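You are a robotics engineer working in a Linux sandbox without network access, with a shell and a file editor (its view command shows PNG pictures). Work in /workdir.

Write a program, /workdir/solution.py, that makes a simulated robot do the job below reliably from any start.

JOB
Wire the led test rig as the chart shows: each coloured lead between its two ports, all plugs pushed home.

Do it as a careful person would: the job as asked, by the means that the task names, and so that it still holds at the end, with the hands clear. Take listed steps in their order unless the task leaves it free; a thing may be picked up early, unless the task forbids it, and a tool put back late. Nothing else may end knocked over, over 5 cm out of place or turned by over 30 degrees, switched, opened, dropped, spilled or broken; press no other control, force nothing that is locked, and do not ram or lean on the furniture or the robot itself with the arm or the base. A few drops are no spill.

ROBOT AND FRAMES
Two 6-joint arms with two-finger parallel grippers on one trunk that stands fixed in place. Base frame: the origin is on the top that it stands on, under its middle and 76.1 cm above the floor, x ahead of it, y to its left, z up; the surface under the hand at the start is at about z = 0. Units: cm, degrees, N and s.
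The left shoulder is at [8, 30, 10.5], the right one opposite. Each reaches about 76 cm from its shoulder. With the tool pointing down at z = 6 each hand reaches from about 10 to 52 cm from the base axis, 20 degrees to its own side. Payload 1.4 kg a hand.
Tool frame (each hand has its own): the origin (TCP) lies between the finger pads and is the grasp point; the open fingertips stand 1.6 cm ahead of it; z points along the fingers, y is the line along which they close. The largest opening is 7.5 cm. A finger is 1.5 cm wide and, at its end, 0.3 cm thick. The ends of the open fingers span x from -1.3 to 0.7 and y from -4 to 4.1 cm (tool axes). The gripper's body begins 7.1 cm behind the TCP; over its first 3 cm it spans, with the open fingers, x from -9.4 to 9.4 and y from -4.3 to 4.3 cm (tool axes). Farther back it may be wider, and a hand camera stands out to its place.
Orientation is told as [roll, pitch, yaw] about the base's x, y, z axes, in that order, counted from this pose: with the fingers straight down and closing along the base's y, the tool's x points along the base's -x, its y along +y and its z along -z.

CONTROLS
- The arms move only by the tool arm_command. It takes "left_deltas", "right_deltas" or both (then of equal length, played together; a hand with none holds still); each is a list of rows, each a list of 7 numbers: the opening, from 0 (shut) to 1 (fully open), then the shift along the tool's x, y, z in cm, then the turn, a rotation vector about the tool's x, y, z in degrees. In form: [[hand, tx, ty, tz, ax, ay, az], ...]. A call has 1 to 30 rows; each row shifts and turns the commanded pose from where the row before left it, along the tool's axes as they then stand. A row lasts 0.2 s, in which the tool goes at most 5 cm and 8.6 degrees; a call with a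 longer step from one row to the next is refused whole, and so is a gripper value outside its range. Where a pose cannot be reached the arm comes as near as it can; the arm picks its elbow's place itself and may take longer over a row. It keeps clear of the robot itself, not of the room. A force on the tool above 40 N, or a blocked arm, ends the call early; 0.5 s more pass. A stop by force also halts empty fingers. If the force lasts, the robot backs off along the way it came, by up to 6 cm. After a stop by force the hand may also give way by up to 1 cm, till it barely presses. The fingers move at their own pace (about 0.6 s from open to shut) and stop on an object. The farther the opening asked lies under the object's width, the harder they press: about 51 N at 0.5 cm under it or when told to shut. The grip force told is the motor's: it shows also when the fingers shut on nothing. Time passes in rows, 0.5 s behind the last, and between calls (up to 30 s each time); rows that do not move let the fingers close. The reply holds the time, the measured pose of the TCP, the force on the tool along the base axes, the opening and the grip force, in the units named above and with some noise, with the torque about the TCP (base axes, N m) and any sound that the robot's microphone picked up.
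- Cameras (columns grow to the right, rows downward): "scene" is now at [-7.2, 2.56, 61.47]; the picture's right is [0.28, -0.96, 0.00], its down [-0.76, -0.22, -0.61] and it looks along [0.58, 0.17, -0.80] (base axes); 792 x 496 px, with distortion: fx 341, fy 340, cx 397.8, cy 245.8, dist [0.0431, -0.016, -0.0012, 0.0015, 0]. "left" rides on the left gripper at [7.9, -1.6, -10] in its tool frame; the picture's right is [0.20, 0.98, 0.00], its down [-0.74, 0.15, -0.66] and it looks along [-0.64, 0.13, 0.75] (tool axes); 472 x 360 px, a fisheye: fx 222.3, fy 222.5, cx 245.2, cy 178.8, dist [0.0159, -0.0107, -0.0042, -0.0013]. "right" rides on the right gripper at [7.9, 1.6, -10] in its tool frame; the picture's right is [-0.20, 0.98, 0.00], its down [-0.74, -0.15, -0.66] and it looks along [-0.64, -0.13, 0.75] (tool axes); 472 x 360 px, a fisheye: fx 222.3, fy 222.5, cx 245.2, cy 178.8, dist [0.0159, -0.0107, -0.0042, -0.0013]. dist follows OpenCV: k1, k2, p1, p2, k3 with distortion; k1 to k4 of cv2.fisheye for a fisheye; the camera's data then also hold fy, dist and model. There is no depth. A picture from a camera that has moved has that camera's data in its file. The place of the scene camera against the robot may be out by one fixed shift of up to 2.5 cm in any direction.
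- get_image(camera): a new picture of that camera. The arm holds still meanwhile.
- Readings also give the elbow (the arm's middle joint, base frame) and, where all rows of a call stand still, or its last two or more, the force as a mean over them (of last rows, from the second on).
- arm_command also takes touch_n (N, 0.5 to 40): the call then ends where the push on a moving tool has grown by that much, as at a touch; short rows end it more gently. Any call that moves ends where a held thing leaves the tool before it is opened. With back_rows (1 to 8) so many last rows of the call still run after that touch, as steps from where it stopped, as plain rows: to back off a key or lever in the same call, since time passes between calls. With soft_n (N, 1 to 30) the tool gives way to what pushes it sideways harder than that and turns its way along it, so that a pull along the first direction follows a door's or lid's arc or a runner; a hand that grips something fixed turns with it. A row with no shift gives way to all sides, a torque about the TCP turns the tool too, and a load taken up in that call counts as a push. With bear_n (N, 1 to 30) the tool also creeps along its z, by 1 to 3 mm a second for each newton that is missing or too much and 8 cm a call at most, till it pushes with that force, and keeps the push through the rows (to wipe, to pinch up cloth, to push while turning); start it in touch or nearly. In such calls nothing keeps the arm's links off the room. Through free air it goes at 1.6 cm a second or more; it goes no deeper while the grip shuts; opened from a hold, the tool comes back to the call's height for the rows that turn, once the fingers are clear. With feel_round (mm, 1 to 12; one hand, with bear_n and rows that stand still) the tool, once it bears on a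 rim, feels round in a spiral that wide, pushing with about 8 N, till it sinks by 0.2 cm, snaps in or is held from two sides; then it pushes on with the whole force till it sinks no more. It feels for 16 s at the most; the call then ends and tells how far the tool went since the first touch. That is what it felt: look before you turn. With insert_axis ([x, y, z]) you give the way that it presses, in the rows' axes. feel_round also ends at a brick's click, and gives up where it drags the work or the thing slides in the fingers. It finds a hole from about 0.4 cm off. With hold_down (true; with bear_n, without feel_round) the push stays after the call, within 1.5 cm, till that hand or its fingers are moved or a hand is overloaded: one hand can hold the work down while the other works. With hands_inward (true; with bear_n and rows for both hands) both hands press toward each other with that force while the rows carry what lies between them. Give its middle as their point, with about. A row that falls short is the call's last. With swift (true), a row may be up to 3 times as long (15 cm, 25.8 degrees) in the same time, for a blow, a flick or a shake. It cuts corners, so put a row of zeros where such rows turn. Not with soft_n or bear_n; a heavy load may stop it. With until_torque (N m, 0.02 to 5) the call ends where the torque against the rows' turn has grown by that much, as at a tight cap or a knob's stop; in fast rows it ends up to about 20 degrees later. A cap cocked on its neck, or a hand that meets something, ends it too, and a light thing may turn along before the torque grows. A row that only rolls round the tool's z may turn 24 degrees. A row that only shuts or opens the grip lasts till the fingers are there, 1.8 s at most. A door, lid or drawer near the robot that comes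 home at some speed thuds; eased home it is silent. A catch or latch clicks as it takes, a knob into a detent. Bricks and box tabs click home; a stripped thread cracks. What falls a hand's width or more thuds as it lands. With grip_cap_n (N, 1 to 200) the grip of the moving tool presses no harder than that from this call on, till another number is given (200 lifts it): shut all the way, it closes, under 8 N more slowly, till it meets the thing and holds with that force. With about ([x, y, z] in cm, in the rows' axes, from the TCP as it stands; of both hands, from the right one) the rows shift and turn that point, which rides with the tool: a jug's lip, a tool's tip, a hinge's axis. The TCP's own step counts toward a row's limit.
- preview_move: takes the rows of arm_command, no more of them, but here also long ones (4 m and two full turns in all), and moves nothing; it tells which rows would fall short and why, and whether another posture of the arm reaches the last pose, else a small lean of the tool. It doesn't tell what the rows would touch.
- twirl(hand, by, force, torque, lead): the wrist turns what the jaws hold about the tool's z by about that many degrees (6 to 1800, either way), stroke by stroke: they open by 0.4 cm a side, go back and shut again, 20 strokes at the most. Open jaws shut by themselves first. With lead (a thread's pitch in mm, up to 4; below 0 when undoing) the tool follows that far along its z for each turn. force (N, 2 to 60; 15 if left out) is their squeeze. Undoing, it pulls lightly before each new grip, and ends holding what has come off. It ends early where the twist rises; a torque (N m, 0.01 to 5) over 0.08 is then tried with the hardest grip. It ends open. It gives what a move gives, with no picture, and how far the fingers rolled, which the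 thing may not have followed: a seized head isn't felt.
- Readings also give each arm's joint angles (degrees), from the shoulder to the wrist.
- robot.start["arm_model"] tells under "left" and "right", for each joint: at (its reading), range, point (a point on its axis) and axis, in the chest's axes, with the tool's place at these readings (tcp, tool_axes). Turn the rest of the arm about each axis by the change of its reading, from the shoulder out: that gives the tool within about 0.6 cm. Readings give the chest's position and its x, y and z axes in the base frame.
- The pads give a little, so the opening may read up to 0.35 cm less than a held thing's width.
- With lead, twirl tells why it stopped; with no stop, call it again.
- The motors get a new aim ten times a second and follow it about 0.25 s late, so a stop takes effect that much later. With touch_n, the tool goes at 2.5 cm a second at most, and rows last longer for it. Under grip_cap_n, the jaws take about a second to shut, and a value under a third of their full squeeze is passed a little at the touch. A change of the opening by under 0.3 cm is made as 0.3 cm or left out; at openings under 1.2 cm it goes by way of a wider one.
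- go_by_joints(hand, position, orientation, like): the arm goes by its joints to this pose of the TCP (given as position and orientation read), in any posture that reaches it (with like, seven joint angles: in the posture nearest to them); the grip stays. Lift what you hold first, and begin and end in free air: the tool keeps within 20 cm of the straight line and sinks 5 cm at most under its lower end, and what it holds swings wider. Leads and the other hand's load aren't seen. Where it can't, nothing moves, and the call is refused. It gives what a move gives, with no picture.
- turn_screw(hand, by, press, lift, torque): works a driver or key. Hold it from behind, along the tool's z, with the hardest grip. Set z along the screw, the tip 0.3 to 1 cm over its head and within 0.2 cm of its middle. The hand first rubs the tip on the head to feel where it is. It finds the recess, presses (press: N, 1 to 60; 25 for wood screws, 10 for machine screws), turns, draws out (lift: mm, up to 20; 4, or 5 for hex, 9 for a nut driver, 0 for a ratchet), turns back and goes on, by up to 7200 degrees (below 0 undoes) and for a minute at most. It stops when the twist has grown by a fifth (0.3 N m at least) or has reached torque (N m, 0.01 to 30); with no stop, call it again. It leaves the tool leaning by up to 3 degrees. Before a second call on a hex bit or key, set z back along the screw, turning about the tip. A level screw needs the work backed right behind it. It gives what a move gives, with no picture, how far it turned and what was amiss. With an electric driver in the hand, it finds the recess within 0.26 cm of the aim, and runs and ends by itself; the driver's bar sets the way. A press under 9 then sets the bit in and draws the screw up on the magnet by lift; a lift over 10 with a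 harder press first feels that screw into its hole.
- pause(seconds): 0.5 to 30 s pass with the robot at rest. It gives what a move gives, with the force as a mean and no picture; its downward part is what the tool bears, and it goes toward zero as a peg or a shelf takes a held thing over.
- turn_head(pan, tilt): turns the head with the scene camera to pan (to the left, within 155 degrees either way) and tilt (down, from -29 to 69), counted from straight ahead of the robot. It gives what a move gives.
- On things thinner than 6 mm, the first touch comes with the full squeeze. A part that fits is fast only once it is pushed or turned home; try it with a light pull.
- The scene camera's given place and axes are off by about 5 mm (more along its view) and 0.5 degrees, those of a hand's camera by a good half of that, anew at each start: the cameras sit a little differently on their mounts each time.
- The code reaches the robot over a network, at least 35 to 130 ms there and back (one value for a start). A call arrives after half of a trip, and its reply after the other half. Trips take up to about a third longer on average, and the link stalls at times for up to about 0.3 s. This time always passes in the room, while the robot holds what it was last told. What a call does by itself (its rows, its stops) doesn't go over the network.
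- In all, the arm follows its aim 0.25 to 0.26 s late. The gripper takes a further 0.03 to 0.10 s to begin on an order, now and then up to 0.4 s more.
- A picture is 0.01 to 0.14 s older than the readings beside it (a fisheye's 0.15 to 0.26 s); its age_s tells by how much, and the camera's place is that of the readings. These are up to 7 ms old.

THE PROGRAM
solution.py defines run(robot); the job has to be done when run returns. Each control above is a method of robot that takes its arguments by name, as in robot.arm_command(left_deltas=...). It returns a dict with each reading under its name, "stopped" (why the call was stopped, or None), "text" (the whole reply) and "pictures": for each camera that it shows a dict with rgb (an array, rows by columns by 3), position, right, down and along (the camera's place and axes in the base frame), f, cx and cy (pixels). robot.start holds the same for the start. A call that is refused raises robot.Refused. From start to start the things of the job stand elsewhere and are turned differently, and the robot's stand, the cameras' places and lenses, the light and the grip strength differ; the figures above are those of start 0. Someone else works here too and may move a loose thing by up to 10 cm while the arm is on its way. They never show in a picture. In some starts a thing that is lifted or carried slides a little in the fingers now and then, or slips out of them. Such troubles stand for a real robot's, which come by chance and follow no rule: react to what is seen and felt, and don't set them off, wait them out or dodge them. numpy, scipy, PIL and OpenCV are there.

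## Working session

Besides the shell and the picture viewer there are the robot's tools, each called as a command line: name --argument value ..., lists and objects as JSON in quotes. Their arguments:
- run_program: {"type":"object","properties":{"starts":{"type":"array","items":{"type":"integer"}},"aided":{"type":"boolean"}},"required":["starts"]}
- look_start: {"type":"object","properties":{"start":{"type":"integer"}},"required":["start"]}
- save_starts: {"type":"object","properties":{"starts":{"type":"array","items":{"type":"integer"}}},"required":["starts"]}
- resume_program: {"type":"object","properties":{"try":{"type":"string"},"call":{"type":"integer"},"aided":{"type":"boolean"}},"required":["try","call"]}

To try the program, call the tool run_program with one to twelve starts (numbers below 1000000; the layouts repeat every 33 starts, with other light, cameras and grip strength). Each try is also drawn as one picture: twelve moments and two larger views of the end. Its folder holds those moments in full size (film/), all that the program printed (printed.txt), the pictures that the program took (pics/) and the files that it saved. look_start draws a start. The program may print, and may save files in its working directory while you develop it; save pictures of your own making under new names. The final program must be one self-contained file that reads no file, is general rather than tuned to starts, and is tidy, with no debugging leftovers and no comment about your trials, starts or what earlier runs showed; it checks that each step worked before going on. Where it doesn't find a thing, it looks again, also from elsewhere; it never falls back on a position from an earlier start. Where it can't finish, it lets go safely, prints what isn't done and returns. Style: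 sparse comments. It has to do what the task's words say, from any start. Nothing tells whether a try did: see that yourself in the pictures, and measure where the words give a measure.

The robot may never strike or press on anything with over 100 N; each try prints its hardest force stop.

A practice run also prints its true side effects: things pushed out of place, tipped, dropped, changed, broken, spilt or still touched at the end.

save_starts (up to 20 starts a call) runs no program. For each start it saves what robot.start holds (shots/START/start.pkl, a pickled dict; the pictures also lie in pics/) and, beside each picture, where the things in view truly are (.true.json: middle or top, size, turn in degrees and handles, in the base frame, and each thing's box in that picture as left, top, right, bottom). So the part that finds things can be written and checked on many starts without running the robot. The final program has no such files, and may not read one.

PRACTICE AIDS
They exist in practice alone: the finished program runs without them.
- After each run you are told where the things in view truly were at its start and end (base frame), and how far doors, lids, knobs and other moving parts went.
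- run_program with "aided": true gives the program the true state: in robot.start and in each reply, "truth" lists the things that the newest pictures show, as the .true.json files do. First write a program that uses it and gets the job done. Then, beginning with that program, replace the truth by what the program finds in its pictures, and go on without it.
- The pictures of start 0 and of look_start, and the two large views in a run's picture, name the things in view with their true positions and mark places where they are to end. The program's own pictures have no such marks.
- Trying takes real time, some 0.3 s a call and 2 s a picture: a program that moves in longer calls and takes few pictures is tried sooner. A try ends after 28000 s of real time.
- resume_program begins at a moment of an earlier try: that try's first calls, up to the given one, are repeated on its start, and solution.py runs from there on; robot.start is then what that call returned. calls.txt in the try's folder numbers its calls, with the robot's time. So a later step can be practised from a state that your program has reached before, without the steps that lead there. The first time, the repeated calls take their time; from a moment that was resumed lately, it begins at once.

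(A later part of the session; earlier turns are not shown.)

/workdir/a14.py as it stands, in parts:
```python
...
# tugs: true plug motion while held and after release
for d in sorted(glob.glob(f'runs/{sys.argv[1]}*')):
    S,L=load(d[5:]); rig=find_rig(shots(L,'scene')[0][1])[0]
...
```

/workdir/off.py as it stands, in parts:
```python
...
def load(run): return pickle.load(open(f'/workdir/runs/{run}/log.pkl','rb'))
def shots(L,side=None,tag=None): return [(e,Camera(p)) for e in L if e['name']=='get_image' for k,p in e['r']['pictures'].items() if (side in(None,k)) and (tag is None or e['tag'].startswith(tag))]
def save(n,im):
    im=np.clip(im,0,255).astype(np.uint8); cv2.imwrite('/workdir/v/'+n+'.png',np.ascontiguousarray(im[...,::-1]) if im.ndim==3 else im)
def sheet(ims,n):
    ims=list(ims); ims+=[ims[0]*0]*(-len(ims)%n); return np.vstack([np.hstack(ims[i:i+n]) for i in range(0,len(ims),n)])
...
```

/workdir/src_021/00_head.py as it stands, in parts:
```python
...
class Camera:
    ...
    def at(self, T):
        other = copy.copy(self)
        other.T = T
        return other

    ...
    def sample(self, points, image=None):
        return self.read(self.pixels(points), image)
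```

run_program --starts '[43,47,58,65,37,51,35,56]' --aided true

```text
start 43: the program ran to its end; ended at 880 s after 620 calls; force stops 1, the hardest at 40 N; side effects: none; picture: runs/021_start43/film.png
truly, at the start (base frame, cm): black test lead middle [27.3, 29.8, 0.3]; black test plug middle [36.4, 35.3, 0.6], turned -71.0 degrees; black test plug middle [37.9, 31.0, 0.6], turned -71.0 degrees; red test lead middle [23.4, 22.7, 0.3]; red test plug middle [34.0, 23.3, 0.6], turned -100.0 degrees; red test plug middle [33.3, 18.8, 0.6], turned -100.0 degrees; orange test lead middle [24.2, 9.4, 0.3]; orange test plug middle [34.7, 10.1, 0.6], turned -99.0 degrees; orange test plug middle [34.0, 5.5, 0.6], turned -99.0 degrees; blue test lead middle [26.4, -3.8, 0.3]; blue test plug middle [36.5, -0.4, 0.6], turned -84.0 degrees; blue test plug middle [37.0, -5.0, 0.6], turned -84.0 degrees; yellow test lead middle [19.8, -12.5, 0.3]; yellow test plug middle [29.9, -9.6, 0.6], turned -80.0 degrees; yellow test plug middle [29.9, -11.0, 0.6], turned -73.0 degrees; green test lead middle [26.6, -20.3, 0.3]
truly, at the end (base frame, cm): black test lead middle [38.2, 15.3, 3.7]; black test plug middle [43.3, 26.4, 4.0], turned -89.0 degrees; black test plug middle [43.4, 4.6, 4.0], turned -90.0 degrees; red test lead middle [33.6, 25.4, 1.8]; red test plug middle [43.3, 30.6, 4.0], turned -90.0 degrees; red test plug middle [43.4, 19.6, 4.0], turned -90.0 degrees; orange test lead middle [33.4, 12.0, 2.0]; orange test plug middle [43.4, 15.4, 4.0], turned -90.0 degrees; orange test plug middle [43.4, 8.8, 4.0], turned -90.0 degrees; blue test lead middle [33.8, -11.4, 2.3]; blue test plug middle [43.4, -3.8, 4.0], turned -89.0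 degrees; blue test plug middle [43.4, -18.6, 4.0], turned -90.0 degrees; yellow test lead middle [33.9, -7.1, 2.1]; yellow test plug middle [43.4, 0.4, 4.0], turned -90.0 degrees; yellow test plug middle [43.4, -14.4, 4.0], turned -90.0 degrees; green test lead middle [34.5, -19.8, 2.1]
0 missing ['All plugs are home.'] cpu 101

start 47: the program ran to its end; ended at 883 s after 639 calls; force stops 0; side effects: none; picture: runs/021_start47/film.png
truly, at the start (base frame, cm): black test lead middle [19.0, 22.9, 0.4]; black test plug middle [28.5, 27.4, 0.6], turned -75.0 degrees; black test plug middle [29.7, 23.3, 0.6], turned -78.0 degrees; red test lead middle [20.5, 17.1, 0.3]; red test plug middle [31.2, 17.1, 0.6], turned -99.0 degrees; red test plug middle [30.1, 12.6, 0.6], turned -103.0 degrees; orange test lead middle [23.3, 6.2, 0.3]; orange test plug middle [34.8, 6.3, 0.6], turned -97.0 degrees; orange test plug middle [31.4, -0.3, 0.6], turned -113.0 degrees; blue test lead middle [24.4, -2.7, 0.3]; blue test plug middle [34.4, -2.9, 0.6], turned -108.0 degrees; blue test plug middle [34.2, -7.9, 0.6], turned -107.0 degrees; yellow test lead middle [25.4, -21.1, 0.3]; yellow test plug middle [31.7, -13.4, 0.6], turned -61.0 degrees; yellow test plug middle [36.6, -18.1, 0.6], turned -64.0 degrees; green test lead middle [26.5, -24.0, 0.5]
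truly, at the end (base frame, cm): black test lead middle [37.3, 10.2, 2.9]; black test plug middle [43.4, -0.4, 4.0], turned -91.0 degrees; black test plug middle [43.4, 21.4, 4.0], turned -91.0 degrees; red test lead middle [33.5, 20.1, 2.1]; red test plug middle [43.4, 25.6, 4.0], turned -91.0 degrees; red test plug middle [43.4, 14.6, 4.0], turned -90.0 degrees; orange test lead middle [33.3, 7.1, 2.1]; orange test plug middle [43.4, 10.4, 4.0], turned -90.0 degrees; orange test plug middle [43.4, 3.8, 4.0], turned -90.0 degrees; blue test lead middle [33.8, -16.2, 2.2]; blue test plug middle [43.4, -8.8, 4.0], turned -90.0 degrees; blue test plug middle [43.4, -23.6, 4.0], turned -90.0 degrees; yellow test lead middle [34.0, -12.4, 1.9]; yellow test plug middle [43.4, -4.6, 4.0], turned -89.0 degrees; yellow test plug middle [43.4, -19.4, 4.0], turned -90.0 degrees; green test lead middle [34.4, -25.3, 2.5]
0 missing ['All plugs are home.'] cpu 88

start 58: the program ran to its end; ended at 1009 s after 717 calls; force stops 0; side effects: none; picture: runs/021_start58/film.png
truly, at the start (base frame, cm): black test lead middle [22.1, 26.7, 0.3]; black test plug middle [32.4, 29.0, 0.6], turned -90.0 degrees; black test plug middle [32.5, 24.4, 0.6], turned -90.0 degrees; red test lead middle [24.6, 13.9, 0.3]; red test plug middle [34.7, 17.4, 0.6], turned -84.0 degrees; red test plug middle [35.2, 12.8, 0.6], turned -84.0 degrees; orange test lead middle [21.7, 0.2, 0.3]; orange test plug middle [31.3, 5.3, 0.6], turned -72.0 degrees; orange test plug middle [32.0, 0.9, 0.7], turned -73.0 degrees; blue test lead middle [23.0, -1.8, 0.5]; blue test plug middle [33.2, -4.8, 0.6], turned -121.0 degrees; blue test plug middle [30.8, -8.9, 0.6], turned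 -115.0 degrees; yellow test lead middle [29.0, -11.6, 0.3]; yellow test plug middle [39.7, -10.7, 0.6], turned -106.0 degrees; yellow test plug middle [38.5, -15.1, 0.6], turned -106.0 degrees; green test lead middle [24.7, -26.1, 0.3]
truly, at the end (base frame, cm): black test lead middle [35.0, 10.7, 2.5]; black test plug middle [43.4, 21.4, 4.0], turned -90.0 degrees; black test plug middle [43.4, -0.4, 4.0], turned -91.0 degrees; red test lead middle [33.7, 18.8, 2.2]; red test plug middle [43.4, 25.6, 4.0], turned -90.0 degrees; red test plug middle [43.4, 14.6, 4.0], turned -90.0 degrees; orange test lead middle [37.1, 1.4, 3.3]; orange test plug middle [43.4, 10.3, 4.0], turned -89.0 degrees; orange test plug middle [43.4, 3.8, 4.0], turned -90.0 degrees; blue test lead middle [37.1, -12.2, 3.5]; blue test plug middle [43.4, -23.5, 4.0], turned -92.0 degrees; blue test plug middle [43.4, -8.8, 4.0], turned -90.0 degrees; yellow test lead middle [34.0, -12.7, 2.0]; yellow test plug middle [43.4, -4.6, 4.0], turned -90.0 degrees; yellow test plug middle [43.4, -19.4, 4.0], turned -90.0 degrees; green test lead middle [34.5, -24.9, 2.2]
0 missing ['All plugs are home.'] cpu 101

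start 65: the program ran to its end; ended at 858 s after 617 calls; force stops 2, the hardest at 40 N; side effects: none; picture: runs/021_start65/film.png
truly, at the start (base frame, cm): black test lead middle [28.2, 36.6, 0.3]; black test plug middle [35.7, 44.1, 0.6], turned -58.0 degrees; black test plug middle [38.1, 40.3, 0.6], turned -58.0 degrees; red test lead middle [19.4, 29.1, 0.4]; red test plug middle [30.0, 29.8, 0.6], turned -99.0 degrees; red test plug middle [29.3, 25.3, 0.7], turned -99.0 degrees; orange test lead middle [28.3, 24.2, 0.3]; orange test plug middle [38.6, 22.1, 0.6], turned -114.0 degrees; orange test plug middle [36.8, 17.9, 0.6], turned -114.0 degrees; blue test lead middle [27.7, 5.6, 0.3]; blue test plug middle [37.2, 10.2, 0.6], turned -77.0 degrees; blue test plug middle [38.4, 5.7, 0.6], turned -77.0 degrees; yellow test lead middle [19.4, 3.4, 0.4]; yellow test plug middle [30.1, 4.8, 0.7], turned -90.0 degrees; yellow test plug middle [29.2, 0.2, 0.6], turned -97.0 degrees; green test lead middle [29.5, -4.4, 0.3]
truly, at the end (base frame, cm): black test lead middle [35.0, 25.5, 2.6]; black test plug middle [43.4, 36.4, 4.0], turned -90.0 degrees; black test plug middle [43.4, 14.6, 4.0], turned -90.0 degrees; red test lead middle [34.7, 35.3, 2.4]; red test plug middle [43.4, 29.6, 4.0], turned -90.0 degrees; red test plug middle [43.4, 40.6, 4.0], turned -90.0 degrees; orange test lead middle [33.3, 22.1, 2.0]; orange test plug middle [43.4, 25.4, 4.0], turned -90.0 degrees; orange test plug middle [43.4, 18.8, 4.0], turned -90.0 degrees; blue test lead middle [33.9, -1.1, 2.1]; blue test plug middle [43.4, 6.2, 4.0], turned -90.0 degrees; blue test plug middle [43.4, -8.6, 4.0], turned -90.0 degrees; yellow test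 lead middle [35.1, 3.1, 2.8]; yellow test plug middle [43.4, -4.4, 4.0], turned -90.0 degrees; yellow test plug middle [43.4, 10.4, 4.0], turned -90.0 degrees; green test lead middle [34.5, -9.9, 2.3]
0 missing ['All plugs are home.'] cpu 82

start 37: the program ran to its end; ended at 837 s after 585 calls; force stops 0; side effects: none; picture: runs/021_start37/film.png
truly, at the start (base frame, cm): black test lead middle [22.9, 20.5, 0.3]; black test plug middle [31.0, 27.4, 0.6], turned -62.0 degrees; black test plug middle [33.2, 23.3, 0.6], turned -62.0 degrees; red test lead middle [22.7, 11.4, 0.3]; red test plug middle [32.1, 16.4, 0.6], turned -74.0 degrees; red test plug middle [33.3, 12.0, 0.6], turned -74.0 degrees; orange test lead middle [29.8, 2.7, 0.3]; orange test plug middle [40.2, 4.2, 0.6], turned -94.0 degrees; orange test plug middle [39.9, -0.3, 0.6], turned -94.0 degrees; blue test lead middle [21.5, -9.3, 0.4]; blue test plug middle [31.9, -5.4, 0.6], turned -79.0 degrees; blue test plug middle [31.6, -10.6, 0.6], turned -81.0 degrees; yellow test lead middle [26.8, -13.8, 0.3]; yellow test plug middle [37.3, -14.6, 0.6], turned -107.0 degrees; yellow test plug middle [36.0, -19.0, 0.6], turned -107.0 degrees; green test lead middle [21.5, -25.5, 0.4]
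truly, at the end (base frame, cm): black test lead middle [35.9, 10.4, 2.9]; black test plug middle [43.4, -0.4, 4.0], turned -91.0 degrees; black test plug middle [43.4, 21.4, 4.0], turned -90.0 degrees; red test lead middle [33.5, 20.0, 2.2]; red test plug middle [43.4, 25.6, 4.0], turned -90.0 degrees; red test plug middle [43.4, 14.6, 4.0], turned -90.0 degrees; orange test lead middle [33.3, 6.8, 2.1]; orange test plug middle [43.4, 10.4, 4.0], turned -90.0 degrees; orange test plug middle [43.4, 3.8, 4.0], turned -90.0 degrees; blue test lead middle [34.0, -15.1, 2.2]; blue test plug middle [43.4, -8.8, 4.0], turned -90.0 degrees; blue test plug middle [43.4, -23.6, 4.0], turned -90.0 degrees; yellow test lead middle [34.0, -13.1, 2.1]; yellow test plug middle [43.4, -4.6, 4.0], turned -90.0 degrees; yellow test plug middle [43.4, -19.4, 4.0], turned -90.0 degrees; green test lead middle [34.4, -24.8, 2.6]
0 missing ['All plugs are home.'] cpu 88

start 51: the program ran to its end; ended at 927 s after 638 calls; force stops 0; side effects: none; picture: runs/021_start51/film.png
truly, at the start (base frame, cm): black test lead middle [26.9, 30.0, 0.6]; black test plug middle [28.5, 40.6, 0.7], turned -23.0 degrees; black test plug middle [35.4, 37.5, 0.7], turned -39.0 degrees; red test lead middle [28.0, 29.7, 0.3]; red test plug middle [38.7, 27.7, 0.6], turned -111.0 degrees; red test plug middle [36.3, 23.8, 0.6], turned -109.0 degrees; orange test lead middle [26.9, 19.5, 0.3]; orange test plug middle [37.3, 17.2, 0.6], turned -116.0 degrees; orange test plug middle [35.3, 13.0, 0.6], turned -116.0 degrees; blue test lead middle [28.1, 1.6, 0.3]; blue test plug middle [37.3, 6.9, 0.6], turned -73.0 degrees; blue test plug middle [38.6, 2.5, 0.6], turned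 -73.0 degrees; yellow test lead middle [28.2, -7.9, 0.3]; yellow test plug middle [37.6, -3.2, 0.6], turned -76.0 degrees; yellow test plug middle [38.8, -7.6, 0.6], turned -76.0 degrees; green test lead middle [18.3, -18.5, 0.3]
truly, at the end (base frame, cm): black test lead middle [37.3, 20.3, 3.1]; black test plug middle [43.4, 9.6, 4.0], turned -90.0 degrees; black test plug middle [43.4, 31.4, 4.0], turned -90.0 degrees; red test lead middle [33.5, 30.2, 2.1]; red test plug middle [43.4, 35.6, 4.0], turned -90.0 degrees; red test plug middle [43.4, 24.6, 4.0], turned -90.0 degrees; orange test lead middle [33.3, 16.8, 2.1]; orange test plug middle [43.4, 20.4, 4.0], turned -90.0 degrees; orange test plug middle [43.4, 13.8, 4.0], turned -90.0 degrees; blue test lead middle [33.9, -5.1, 2.4]; blue test plug middle [43.4, 1.2, 4.0], turned -90.0 degrees; blue test plug middle [43.4, -13.6, 4.0], turned -90.0 degrees; yellow test lead middle [34.0, -2.8, 2.2]; yellow test plug middle [43.4, 5.4, 4.0], turned -89.0 degrees; yellow test plug middle [43.4, -9.4, 4.0], turned -90.0 degrees; green test lead middle [34.4, -14.7, 2.6]
0 missing ['All plugs are home.'] cpu 92

start 35: the program ran to its end; ended at 821 s after 600 calls; force stops 2, the hardest at 40 N; side effects: none; picture: runs/021_start35/film.png
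truly, at the start (base frame, cm): black test lead middle [16.4, 42.4, 0.3]; black test plug middle [26.1, 38.2, 0.6], turned -126.0 degrees; black test plug middle [23.4, 34.5, 0.6], turned -126.0 degrees; red test lead middle [25.6, 34.1, 0.3]; red test plug middle [36.2, 33.9, 0.6], turned -104.0 degrees; red test plug middle [35.1, 29.5, 0.6], turned -104.0 degrees; orange test lead middle [25.9, 17.2, 0.3]; orange test plug middle [35.6, 21.5, 0.6], turned -79.0 degrees; orange test plug middle [36.5, 16.9, 0.6], turned -79.0 degrees; blue test lead middle [26.1, 6.9, 0.3]; blue test plug middle [36.1, 10.3, 0.6], turned -84.0 degrees; blue test plug middle [36.6, 5.7, 0.6], turned -84.0 degrees; yellow test lead middle [23.5, -2.3, 0.3]; yellow test plug middle [33.9, -0.6, 0.6], turned -94.0 degrees; yellow test plug middle [33.6, -5.2, 0.6], turned -94.0 degrees; green test lead middle [26.7, -18.6, 0.3]
truly, at the end (base frame, cm): black test lead middle [35.0, 25.8, 2.8]; black test plug middle [43.4, 36.4, 4.0], turned -90.0 degrees; black test plug middle [43.4, 14.6, 4.0], turned -90.0 degrees; red test lead middle [33.7, 34.0, 2.2]; red test plug middle [43.4, 40.6, 4.0], turned -90.0 degrees; red test plug middle [43.4, 29.6, 4.0], turned -91.0 degrees; orange test lead middle [33.3, 22.1, 2.0]; orange test plug middle [43.4, 25.4, 4.0], turned -90.0 degrees; orange test plug middle [43.4, 18.8, 4.0], turned -90.0 degrees; blue test lead middle [35.2, -1.1, 2.5]; blue test plug middle [43.4, -8.6, 4.0], turned -90.0 degrees; blue test plug middle [43.4, 6.2, 4.0], turned -90.0 degrees; yellow test lead middle [33.9, 3.0, 2.0]; yellow test plug middle [43.4, 10.4, 4.0], turned -90.0 degrees; yellow test plug middle [43.4, -4.4, 4.0], turned -90.0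 degrees; green test lead middle [34.5, -9.8, 2.1]
0 missing ['All plugs are home.'] cpu 86

start 56: the program ran to its end; ended at 802 s after 579 calls; force stops 0; side effects: none; picture: runs/021_start56/film.png
truly, at the start (base frame, cm): black test lead middle [23.8, 46.2, 0.3]; black test plug middle [34.5, 46.6, 0.6], turned -101.0 degrees; black test plug middle [33.6, 42.0, 0.6], turned -101.0 degrees; red test lead middle [21.4, 27.3, 0.3]; red test plug middle [30.9, 32.0, 0.6], turned -76.0 degrees; red test plug middle [32.0, 27.5, 0.6], turned -76.0 degrees; orange test lead middle [22.6, 20.6, 0.3]; orange test plug middle [32.8, 23.2, 0.6], turned -88.0 degrees; orange test plug middle [33.0, 18.6, 0.6], turned -88.0 degrees; blue test lead middle [23.1, 12.1, 0.3]; blue test plug middle [33.6, 13.8, 0.6], turned -93.0 degrees; blue test plug middle [33.3, 9.2, 0.6], turned -93.0 degrees; yellow test lead middle [16.3, 0.7, 0.3]; yellow test plug middle [26.9, 0.7, 0.6], turned -103.0 degrees; yellow test plug middle [25.9, -3.8, 0.6], turned -103.0 degrees; green test lead middle [15.4, -8.6, 0.3]
truly, at the end (base frame, cm): black test lead middle [32.8, 25.4, 3.6]; black test plug middle [38.4, 36.4, 4.0], turned -90.0 degrees; black test plug middle [38.4, 14.6, 4.0], turned -90.0 degrees; red test lead middle [29.3, 33.0, 1.8]; red test plug middle [38.3, 40.6, 4.0], turned -90.0 degrees; red test plug middle [38.4, 29.6, 4.0], turned -90.0 degrees; orange test lead middle [28.3, 22.1, 2.1]; orange test plug middle [38.4, 25.4, 4.0], turned -90.0 degrees; orange test plug middle [38.4, 18.8, 4.0], turned -90.0 degrees; blue test lead middle [30.2, -1.2, 2.5]; blue test plug middle [38.4, -8.6, 4.0], turned -91.0 degrees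; blue test plug middle [38.4, 6.2, 4.0], turned -90.0 degrees; yellow test lead middle [28.9, 3.1, 2.0]; yellow test plug middle [38.4, 10.4, 4.0], turned -90.0 degrees; yellow test plug middle [38.4, -4.4, 4.0], turned -90.0 degrees; green test lead middle [29.4, -10.0, 2.4]
0 missing ['All plugs are home.'] cpu 87
```

```bash
cd /workdir && python3 s.py 021 | grep -vE '>[0-9]+( e\S+)?\^* s (6|12|16)/-?[0-9]!$' ; cat > fin.py <<'E'
from off import *
# last scene picture of each try, rectified at port height: fin.py RUN
ims=[];k=.1
for d in sorted(glob.glob(f'runs/{sys.argv[1]}*')):
    S,L=load(d[5:]); sc=shots(L,'scene'); eye=[e['more']['cam'] for e,c in sc if 'cam' in e.get('more',{})][0]
    y,x=np.meshgrid(np.arange(40,-40,-k),np.arange(5,-19,-k)); im=sc[-1][1].at(eye).sample(np.dstack([x,y,0*x+4]))
    im=np.ascontiguousarray(255*np.clip(im/np.percentile(im,97),0,1)**.8); cv2.putText(im,d[9:],(5,232),0,.6,(0,0,255),2); ims.append(im)
save('b',sheet(ims,2))
E
python3 fin.py 021
```

```text
== 021_start35 clean 10 of 19 t t821
  154 wire yel (-11,-14,-3)>9^^^ S(-0.2,-0.6)^ s 12/0!
  389 wire blu (-8,-3,8)>7 e-1.5,0 W1.15 g0.26,-1.11^^^ S(-0.0,-0.5)^^^ s 12/0!
  536 search black -36. 0.67
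  540 search black -36. 0.67
  544 search black -36. 0.67
  544 wire bla (-20,-52,0)>5 c0.04
  551 tug bla (-14,23,-53)>(-12,24) s6 k0 cr0.6
== 021_start37 clean 11 of 18 t t836
  304 tug gre (-13,-22,8)>(-18,-19) s4 k0 cr0.49 SNAG
  319 tug gre (-13,-22,8)>(-22,-19) s6 k0 cr0.49 SNAG
  335 wire gre (-13,-22,7)>12 cr0.49 SNAG
  429 tug bla (-12,30,26)>(-15,25) s4 k45 cr0.6
  480 wire bla (-14,38,66)>5 cr0.32 s 16/4!
  552 wire gre (-13,-22,-59)>12 cr0.32^ s 6/0!
== 021_start43 clean 13 of 25 t t880
  301 wire yel (-18,-9,8)>6 c0.20 W0.03 g0.8,-1.14
  318 wire yel (-17,-8,3)>6 W0.41 g0.61,-1.19
  369 wire yel (-11,-4,48)>6 e0,1 c0.24 s 16/0!
  504 wire bla (-9,31,33)>5 e-3,1 c-0.01
  513 tug bla (-4,32,50)>(-10,34) s2 k0 cr0. e-5,0
  529 tug bla (-3,32,23)>(-10,35) s4 k0 cr0. e-3,0
  547 search black -36. 0.52
  551 search black -36. 0.52
  555 search black -36. 0.52
  555 wire bla (-30,-52,-2)>5 c0.11
  566 search black 32.84 1.06
  566 tug bla (-3,34,26)>(-8,34) s2 k-25 cr0. e0,1
== 021_start47 clean 8 of 19 t t883
  231 wire yel (-9,-12,14)>9 e-1.5,1^^ s 12/0?^ s 12/0?^ s 16/-4!
  306 wire yel (-12,-5,36)>6 e-1.5,0 W1.05 g-0.04,-1.89 SNAG
  506 wire pur (-16,-27,2)>11 SNAG
  531 search purple -26.7 1.14
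  531 tug pur (-14,-32,-30)>(-9,-29) s0 k0 cr0.43 W1.21 g0.95,-1.03
  550 wire pur (-9,-30,-10)>13 cr0.35 e-1.5,0 c0.16 W0.0 g0.9,-0.98
  604 wire pur (-11,-21,36)>11 e-1.5,0 c0.24 s 16/4!
== 021_start51 clean 11 of 22 t t927
  443 wire gre (-16,-21,17)>12 SNAG
  463 wire gre (-20,-24,8)>12 W0.0 g0.7,-4.4
  482 tug gre (-20,-24,7)>(-20,-27) s0 k0 cr0.26 W0.0 g1.03,-4.62
  501 tug gre (-20,-24,8)>(-24,-27) s4 k0 cr0.23 SNAG
  516 wire gre (-20,-24,7)>12 W0.0 g0.79,-4.59
  535 tug gre (-20,-24,7)>(-26,-30) s6 k0 cr0.25 c0.00
  542 tug gre (-20,-24,8)>(-28,-31) s8 k0 cr0.25 c0.00
  586 tug gre (-18,-24,-73)>(-17,-19) s4 k0 cr0.32
== 021_start56 clean 10 of 18 t t802
  203 wire pur (-7,-25,28)>11 W1.14 g1.42,-0.62^ s 16/4!
  279 wire gre (-12,-16,52)>8 W1.14 g1.41,-0.69 s 16/4!
  491 wire bla (-5,32,22)>5 e0,2 c0.16 W0.09 g1.12,-1.08
  508 tug bla (-4,32,36)>(-8,34) s2 k0 cr0. e0,3
  528 search black 36. 0.86
  528 tug bla (-2,33,28)>(-11,33) s6 k0 cr0. e0,3
== 021_start58 clean 8 of 25 t t1009
  129 tug ora (-11,4,-28)>(-12,9) s4 k0 cr0.59
  144 tug ora (-9,7,-32)>(-11,9) s4 k0 cr0.6
  158 wire ora (-7,9,-4)>4 cr0.6 e0,-2 s 16/0!
  344 wire blu (-14,-2,-47)>7 W1.15 g0.7,-0.73 s 16/0!
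  381 wire blu (-6,9,-15)>10 W1.12 g0.63,-1.68^ S(0.0,-0.7)^ S(0.0,-0.6)^^ s 16/-8!
  454 tug bla (-13,31,21)>(-21,35) s5 k0 cr0.6 SNAG
  538 tug bla (-14,31,5)>(-20,29) s2 k0 cr0.6 SNAG
  554 wire bla (-16,31,-11)>1 SNAG
  578 search black 33.79 0.86
  578 wire bla (-14,36,-14)>1 SNAG
  597 wire bla (-18,31,-19)>1 SNAG
  620 search black 17. 0.29
  624 search black 29. 1.06
  624 tug bla (-13,37,17)>(-10,27) s0 k20 cr0.51
  643 wire bla (-10,27,8)>1 e-3,0 c0.13 W1.21 g0.81,-1.01^^ s 16/-4!
== 021_start65 clean 9 of 18 t t858
  129 wire pur (-15,-14,41)>11 cr0.36^ s 12/0!
  378 tug red (-14,20,-2)>(-16,23) s3 k0 cr0.54 SNAG
  393 tug red (-14,20,-1)>(-20,24) s5 k0 cr0.54 SNAG
  409 wire red (-14,20,-2)>2 cr0.36^^^ s 16/0!
  487 tug yel (-14,-9,-30)>(-20,-5) s4 k0 cr0.47
  503 wire yel (-17,-6,3)>6^ S(0.1,-0.5)^^^ s 12/0!
  557 tug yel (-13,-7,-106)>(-8,-8) s0 k20 cr0.4
```

View /workdir/v/b.png

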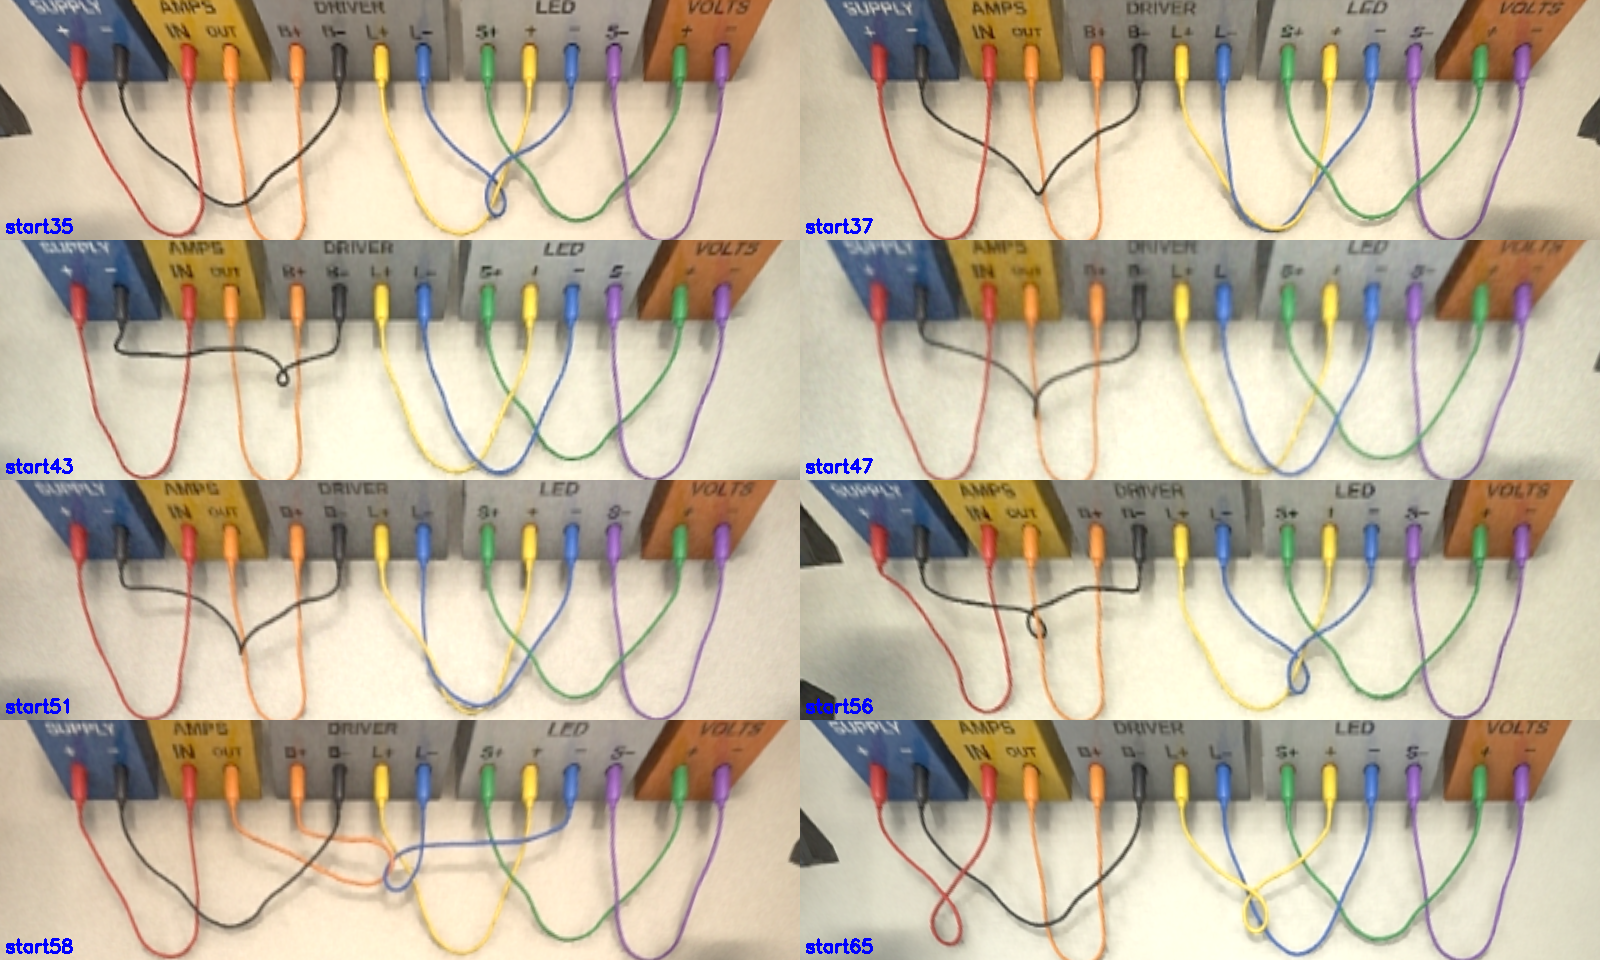

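```bash
cd /workdir && cat > a21.py <<'E'
from off import *
# every stop or shortfall outside pushes
for d in sorted(sum([glob.glob(f'runs/{r}*') for r in sys.argv[1].split(',')],[])):
    S,L=load(d[5:])
    for i,e in enumerate(L):
        st=e['r'].get('stopped'); tags=[a[0] for f in L[max(i-1,0):i+1] for a in f.get('notes',[])]
        if st and 'lead' not in tags:
            sd='left' if 'left_deltas' in e['kw'] else 'right'; b=L[i-1]['r']
            print(d[9:],e['n'],st[11:58],'/',len(e['kw'][sd+'_deltas']),tags[-2:],'from',np.round(b.get(sd+'_position',0)),'to',np.round(e['r'][sd+'_position']),'F',np.round(b.get(sd+'_ft_force',0)),np.round(e['r'][sd+'_ft_force']))
E
python3 a21.py 021; python3 sv.py 021_start37:304,335,552 021_start51:443,463,586 021_start58:454,554,597 021_start65:378,409 021_start47:506
```

```text
start35 64 row 4 (left hand): the force on the tool passed / 5 ['light', 'flat'] from [38. 36.  2.] to [38. 36.  2.] F [-0.  1.  3.] [-2. -0.  4.]
start35 224 row 4 (right hand): the force on the tool passe / 6 ['light', 'flat'] from [37.  2.  2.] to [37.  2.  2.] F [-1.  1.  2.] [-2. -1.  3.]
start35 545 row 3 (right hand): the arm was blocked (forear / 6 ['search', 'wire'] from [ 27. -36.  18.] to [ 26. -39.  17.] F [-0.  0. -1.] [-1.  1. -0.]
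start43 556 row 6 (right hand): the force on the tool passe / 9 ['search', 'wire'] from [ 27. -36.  18.] to [ 19. -45.  16.] F [2. 0. 2.] [ 1. -0. -2.]
start47 320 row 11 (right hand): the held thing left the to / 14 ['carry'] from [ 32. -11.   2.] to [39. -5.  9.] F [-1. -0.  2.] [-0. -0. -0.]
start51 502 row 7 (right hand): the arm was blocked (forear / 8 ['cost', 'tug'] from 0 to [ 20. -22.  12.] F 0 [ 4. -3. -1.]
start51 504 row 3 (right hand): the arm was blocked (forear / 6 ['cable'] from 0 to [ 20. -22.  11.] F 0 [ 0. -2. -2.]
start51 505 row 4 (right hand): the arm was blocked (forear / 6 [] from [ 20. -22.  11.] to [ 20. -22.   9.] F [ 0. -2. -2.] [ 0.  1. -1.]
start51 514 row 1 (right hand): the arm was blocked (forear / 7 [] from [ 19. -23.   4.] to [ 19. -23.   4.] F [12. -7. -2.] [ 0.  2. -0.]
start51 536 row 7 (right hand): the arm was blocked (forear / 8 ['cost', 'tug'] from 0 to [ 20. -25.  14.] F 0 [ 8. -8.  1.]
start51 539 row 4 (right hand): the arm was blocked (forear / 4 [] from [ 20. -24.  14.] to [ 19. -26.  17.] F [-0. -0. -0.] [-0.  2.  1.]
start51 543 row 7 (right hand): the arm was blocked (forear / 9 ['cost', 'tug'] from 0 to [ 19. -25.  14.] F 0 [-1.  4. -0.]
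start65 513 row 9 (left hand): the force on the tool passed / 9 ['light', 'flat'] from [27.  2.  3.] to [27.  2.  2.] F [-1. -0.  3.] [-1.  1.  4.]
start65 568 row 10 (left hand): the force on the tool passe / 10 ['light', 'flat'] from [32.  1.  3.] to [32.  1.  2.] F [-0.  2.  4.] [-2.  2.  4.]
```

View /workdir/v/b.png

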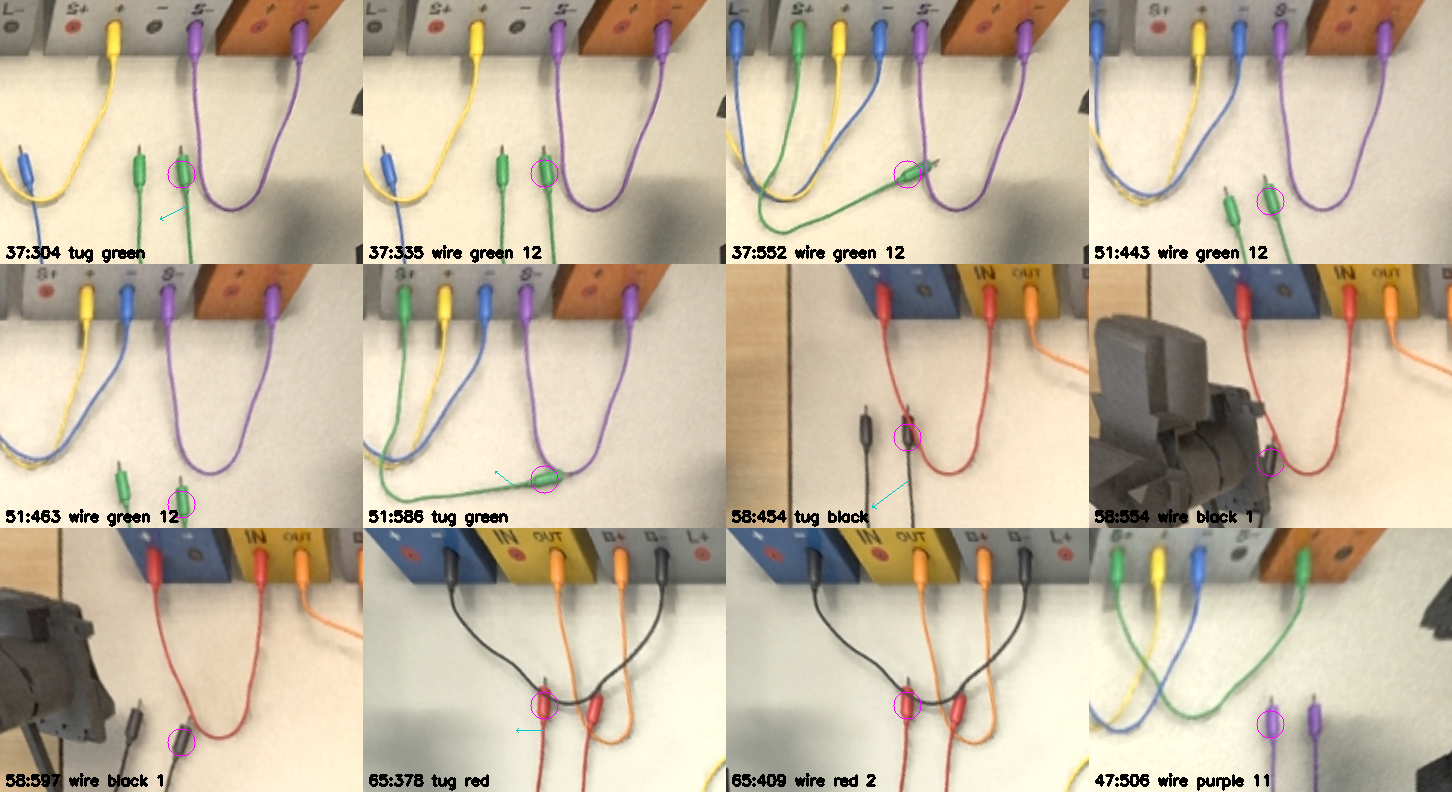

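```bash
cd /workdir && python3 - <<'E'
from off import *
for run,ns in (('021_start51',(502,504,514,536,543)),('021_start35',(545,)),('021_start43',(556,))):
    S,L=load(run)
    for n in ns:
        e=L[n-1]; sd='left' if 'left_deltas' in e['kw'] else 'right'; print(run,n,e['r']['stopped'][:260],e['r'][sd+'_joint angles'],e['r'][sd+'_position'],e['r'][sd+'_orientation'])
for run in ('021_start37','021_start58','021_start47','021_start51','021_start65'):
    S,L=load(run)
    for e in L:
        for a in e.get('notes',[]):
            if a[0]=='carry' and a[1]:
                sd='left' if 'left_deltas' in e['kw'] else 'right'; print(run,e['n'],a[1][:20],e['r'][sd+'_position'],e['r'][sd+'_orientation'],e['r'][sd+'_joint angles'],len(e['kw'][sd+'_deltas']))
print(S['arm_model']['right'])
E
sed -n '310,318p' runs/021_start37/calls.txt | cut -c1-400
```

```text
021_start51 502 stopped in row 7 (right hand): the arm was blocked (forearm on something outside); the commanded pose is now the measured one [42.3, -50.3, 0.0, 138.5, 57.9, 110.1, 23.7] [20.44, -22.33, 12.28] [-2.6, -38.7, 13.3]
021_start51 504 stopped in row 3 (right hand): the arm was blocked (forearm on something outside); the commanded pose is now the measured one [42.5, -50.9, 0.0, 141.8, 55.6, 110.1, 25.1] [20.39, -22.2, 10.88] [-1.8, -38.5, 11.9]
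021_start51 514 stopped in row 1 (right hand): the arm was blocked (forearm on something outside); the commanded pose is now the measured one [44.0, -50.4, 0.0, 155.6, 47.6, 113.2, 32.4] [19.36, -23.16, 4.01] [-3.5, -35.0, 7.0]
021_start51 536 stopped in row 7 (right hand): the arm was blocked (forearm on something outside); the commanded pose is now the measured one [39.9, -52.2, 0.0, 135.4, 65.0, 114.1, 32.7] [19.72, -24.56, 13.6] [-0.6, -39.2, 0.5]
021_start51 543 stopped in row 7 (right hand): the arm was blocked (forearm on something outside); the commanded pose is now the measured one [35.8, -55.1, 0.0, 134.3, 66.1, 109.5, 24.5] [19.18, -25.25, 14.32] [-1.1, -39.2, 5.5]
021_start35 545 stopped in row 3 (right hand): the arm was blocked (forearm on something outside); the commanded pose is now the measured one [-33.5, -37.5, 0.0, 125.7, 54.2, 69.4, -26.2] [26.19, -38.58, 17.11] [-1.5, -42.2, 0.3]
021_start43 556 stopped in row 6 (right hand): the force on the tool passed its limit at 40 N (the readings are from after the stop); the commanded pose is now the measured one [-70.2, -30.1, 0.0, 122.5, 70.5, 52.5, -59.8] [18.82, -44.67, 15.8] [2.8, -40.6, -5.6]
021_start37 314 out of reach [26.91, -28.76, 12.83] [0.5, -44.6, 6.5] [0.6, -47.7, 0.0, 140.5, 42.7, 85.3, -4.2] 2
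021_start37 330 out of reach [22.03, -25.33, 11.03] [4.3, -44.3, -4.7] [28.7, -58.3, 0.0, 145.5, 51.7, 108.7, 24.6] 8
021_start37 349 out of reach [27.67, -28.8, 4.9] [-0.3, -45.1, 5.4] [2.1, -46.4, 0.0, 158.7, 22.7, 87.9, -2.3] 14
021_start58 463 out of reach [25.29, 24.97, 1.38] [1.8, -36.7, -3.6] [21.7, -38.3, 0.0, 160.0, 23.4, 102.4, 14.8] 2
021_start58 549 out of reach [25.36, 25.17, 1.49] [2.0, -33.3, -11.2] [17.3, -35.6, 0.0, 157.8, 24.9, 95.3, 5.1] 4
021_start58 568 out of reach [25.94, 25.07, 2.11] [0.0, -36.6, -9.8] [15.7, -38.3, 0.0, 158.6, 23.3, 93.5, 4.7] 14
021_start58 591 out of reach [27.48, 29.55, 5.05] [-1.8, -37.2, -13.8] [-6.0, -36.4, 0.0, 151.1, 30.4, 76.4, -16.1] 14
021_start58 610 out of reach [26.35, 24.79, 0.45] [-0.7, -35.1, -20.5] [11.1, -32.4, 0.0, 159.8, 18.0, 83.9, -7.7] 15
021_start47 320 stopped in row 11 (r [39.18, -5.23, 8.86] [2.0, -40.9, -0.6] [43.4, 10.2, 0.0, 107.3, 29.2, 115.4, 35.5] 14
021_start47 521 out of reach [27.84, -33.01, 1.24] [3.2, -38.1, 0.7] [-14.9, -31.9, 0.0, 158.9, 16.7, 77.3, -12.6] 14
021_start51 457 out of reach [27.83, -18.65, 1.16] [-3.0, -38.0, 17.9] [33.7, -23.4, 0.0, 155.1, 12.0, 102.6, 12.7] 14
021_start51 511 out of reach [19.37, -22.93, 4.0] [-2.8, -35.1, 7.5] [43.8, -50.9, 0.0, 155.8, 47.1, 112.3, 31.6] 2
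021_start65 388 out of reach [27.31, 29.04, 11.73] [2.1, -42.6, -11.8] [-0.4, -44.9, 0.0, 141.4, 41.2, 83.8, -9.0] 2
021_start65 404 out of reach [23.66, 33.39, 13.8] [2.3, -42.2, -10.2] [-22.9, -49.7, 0.0, 136.6, 54.8, 70.6, -25.4] 9
{'at': [0.62, 25.45, 0.0, 73.93, 80.73, 88.99, 1.14], 'range': [[-148.0, 173.0], [-88.0, 118.0], [0.0, 0.0], [2.0, 175.0], [-88.0, 88.0], [2.0, 178.0], [-118.0, 118.0]], 'point': [[6.0, -30.0, -4.09], [8.0, -29.98, 0.0], [8.0, -29.98, 0.0], [19.34, -29.85, 23.84], [44.49, -29.58, 25.77], [48.43, -29.54, 18.36], [44.47, -29.52, 14.84]], 'axis': [[0.0, 0.0, 1.0], [-0.0108, 0.9999, 0.0], [0.0, 0.0, 0.0], [-0.0108, 0.9999, 0.0], [-0.0108, 0.9999, 0.0], [-0.9999, -0.0108, 0.0019], [-0.002, 0.0176, -0.9998]], 'slides': [False, False, False, False, False, False, False], 'tcp': [40.04, -29.25, 1.75], 'tool_axes': [[-1.0, 0.0091, 0.0022], [0.0091, 0.9998, 0.0175], [-0.002, 0.0176, -0.9998]]}
310 426.7 s arm_command
311 427.9 s arm_command
312 428.9 s arm_command
313 430.1 s arm_command
314 431.0 s arm_command
315 432.2 s arm_command
316 433.6 s arm_command
317 435.0 s arm_command
318 435.8 s go_by_joints
```

```bash
cd /workdir && python3 - <<'E'
from off import *
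ims=[]
for run in ('021_start35','021_start51','021_start43','021_start58'):
    S,L=load(run); ims.append(shots(L,'scene')[0][1].rgb)
save('b',sheet(ims,2))
E
ls runs/021_start35/film | head -20
```

```text
00_0s.png
01_30s.png
02_79s.png
03_117s.png
04_161s.png
05_238s.png
06_347s.png
07_474s.png
08_583s.png
09_653s.png
10_766s.png
11_821s.png
```

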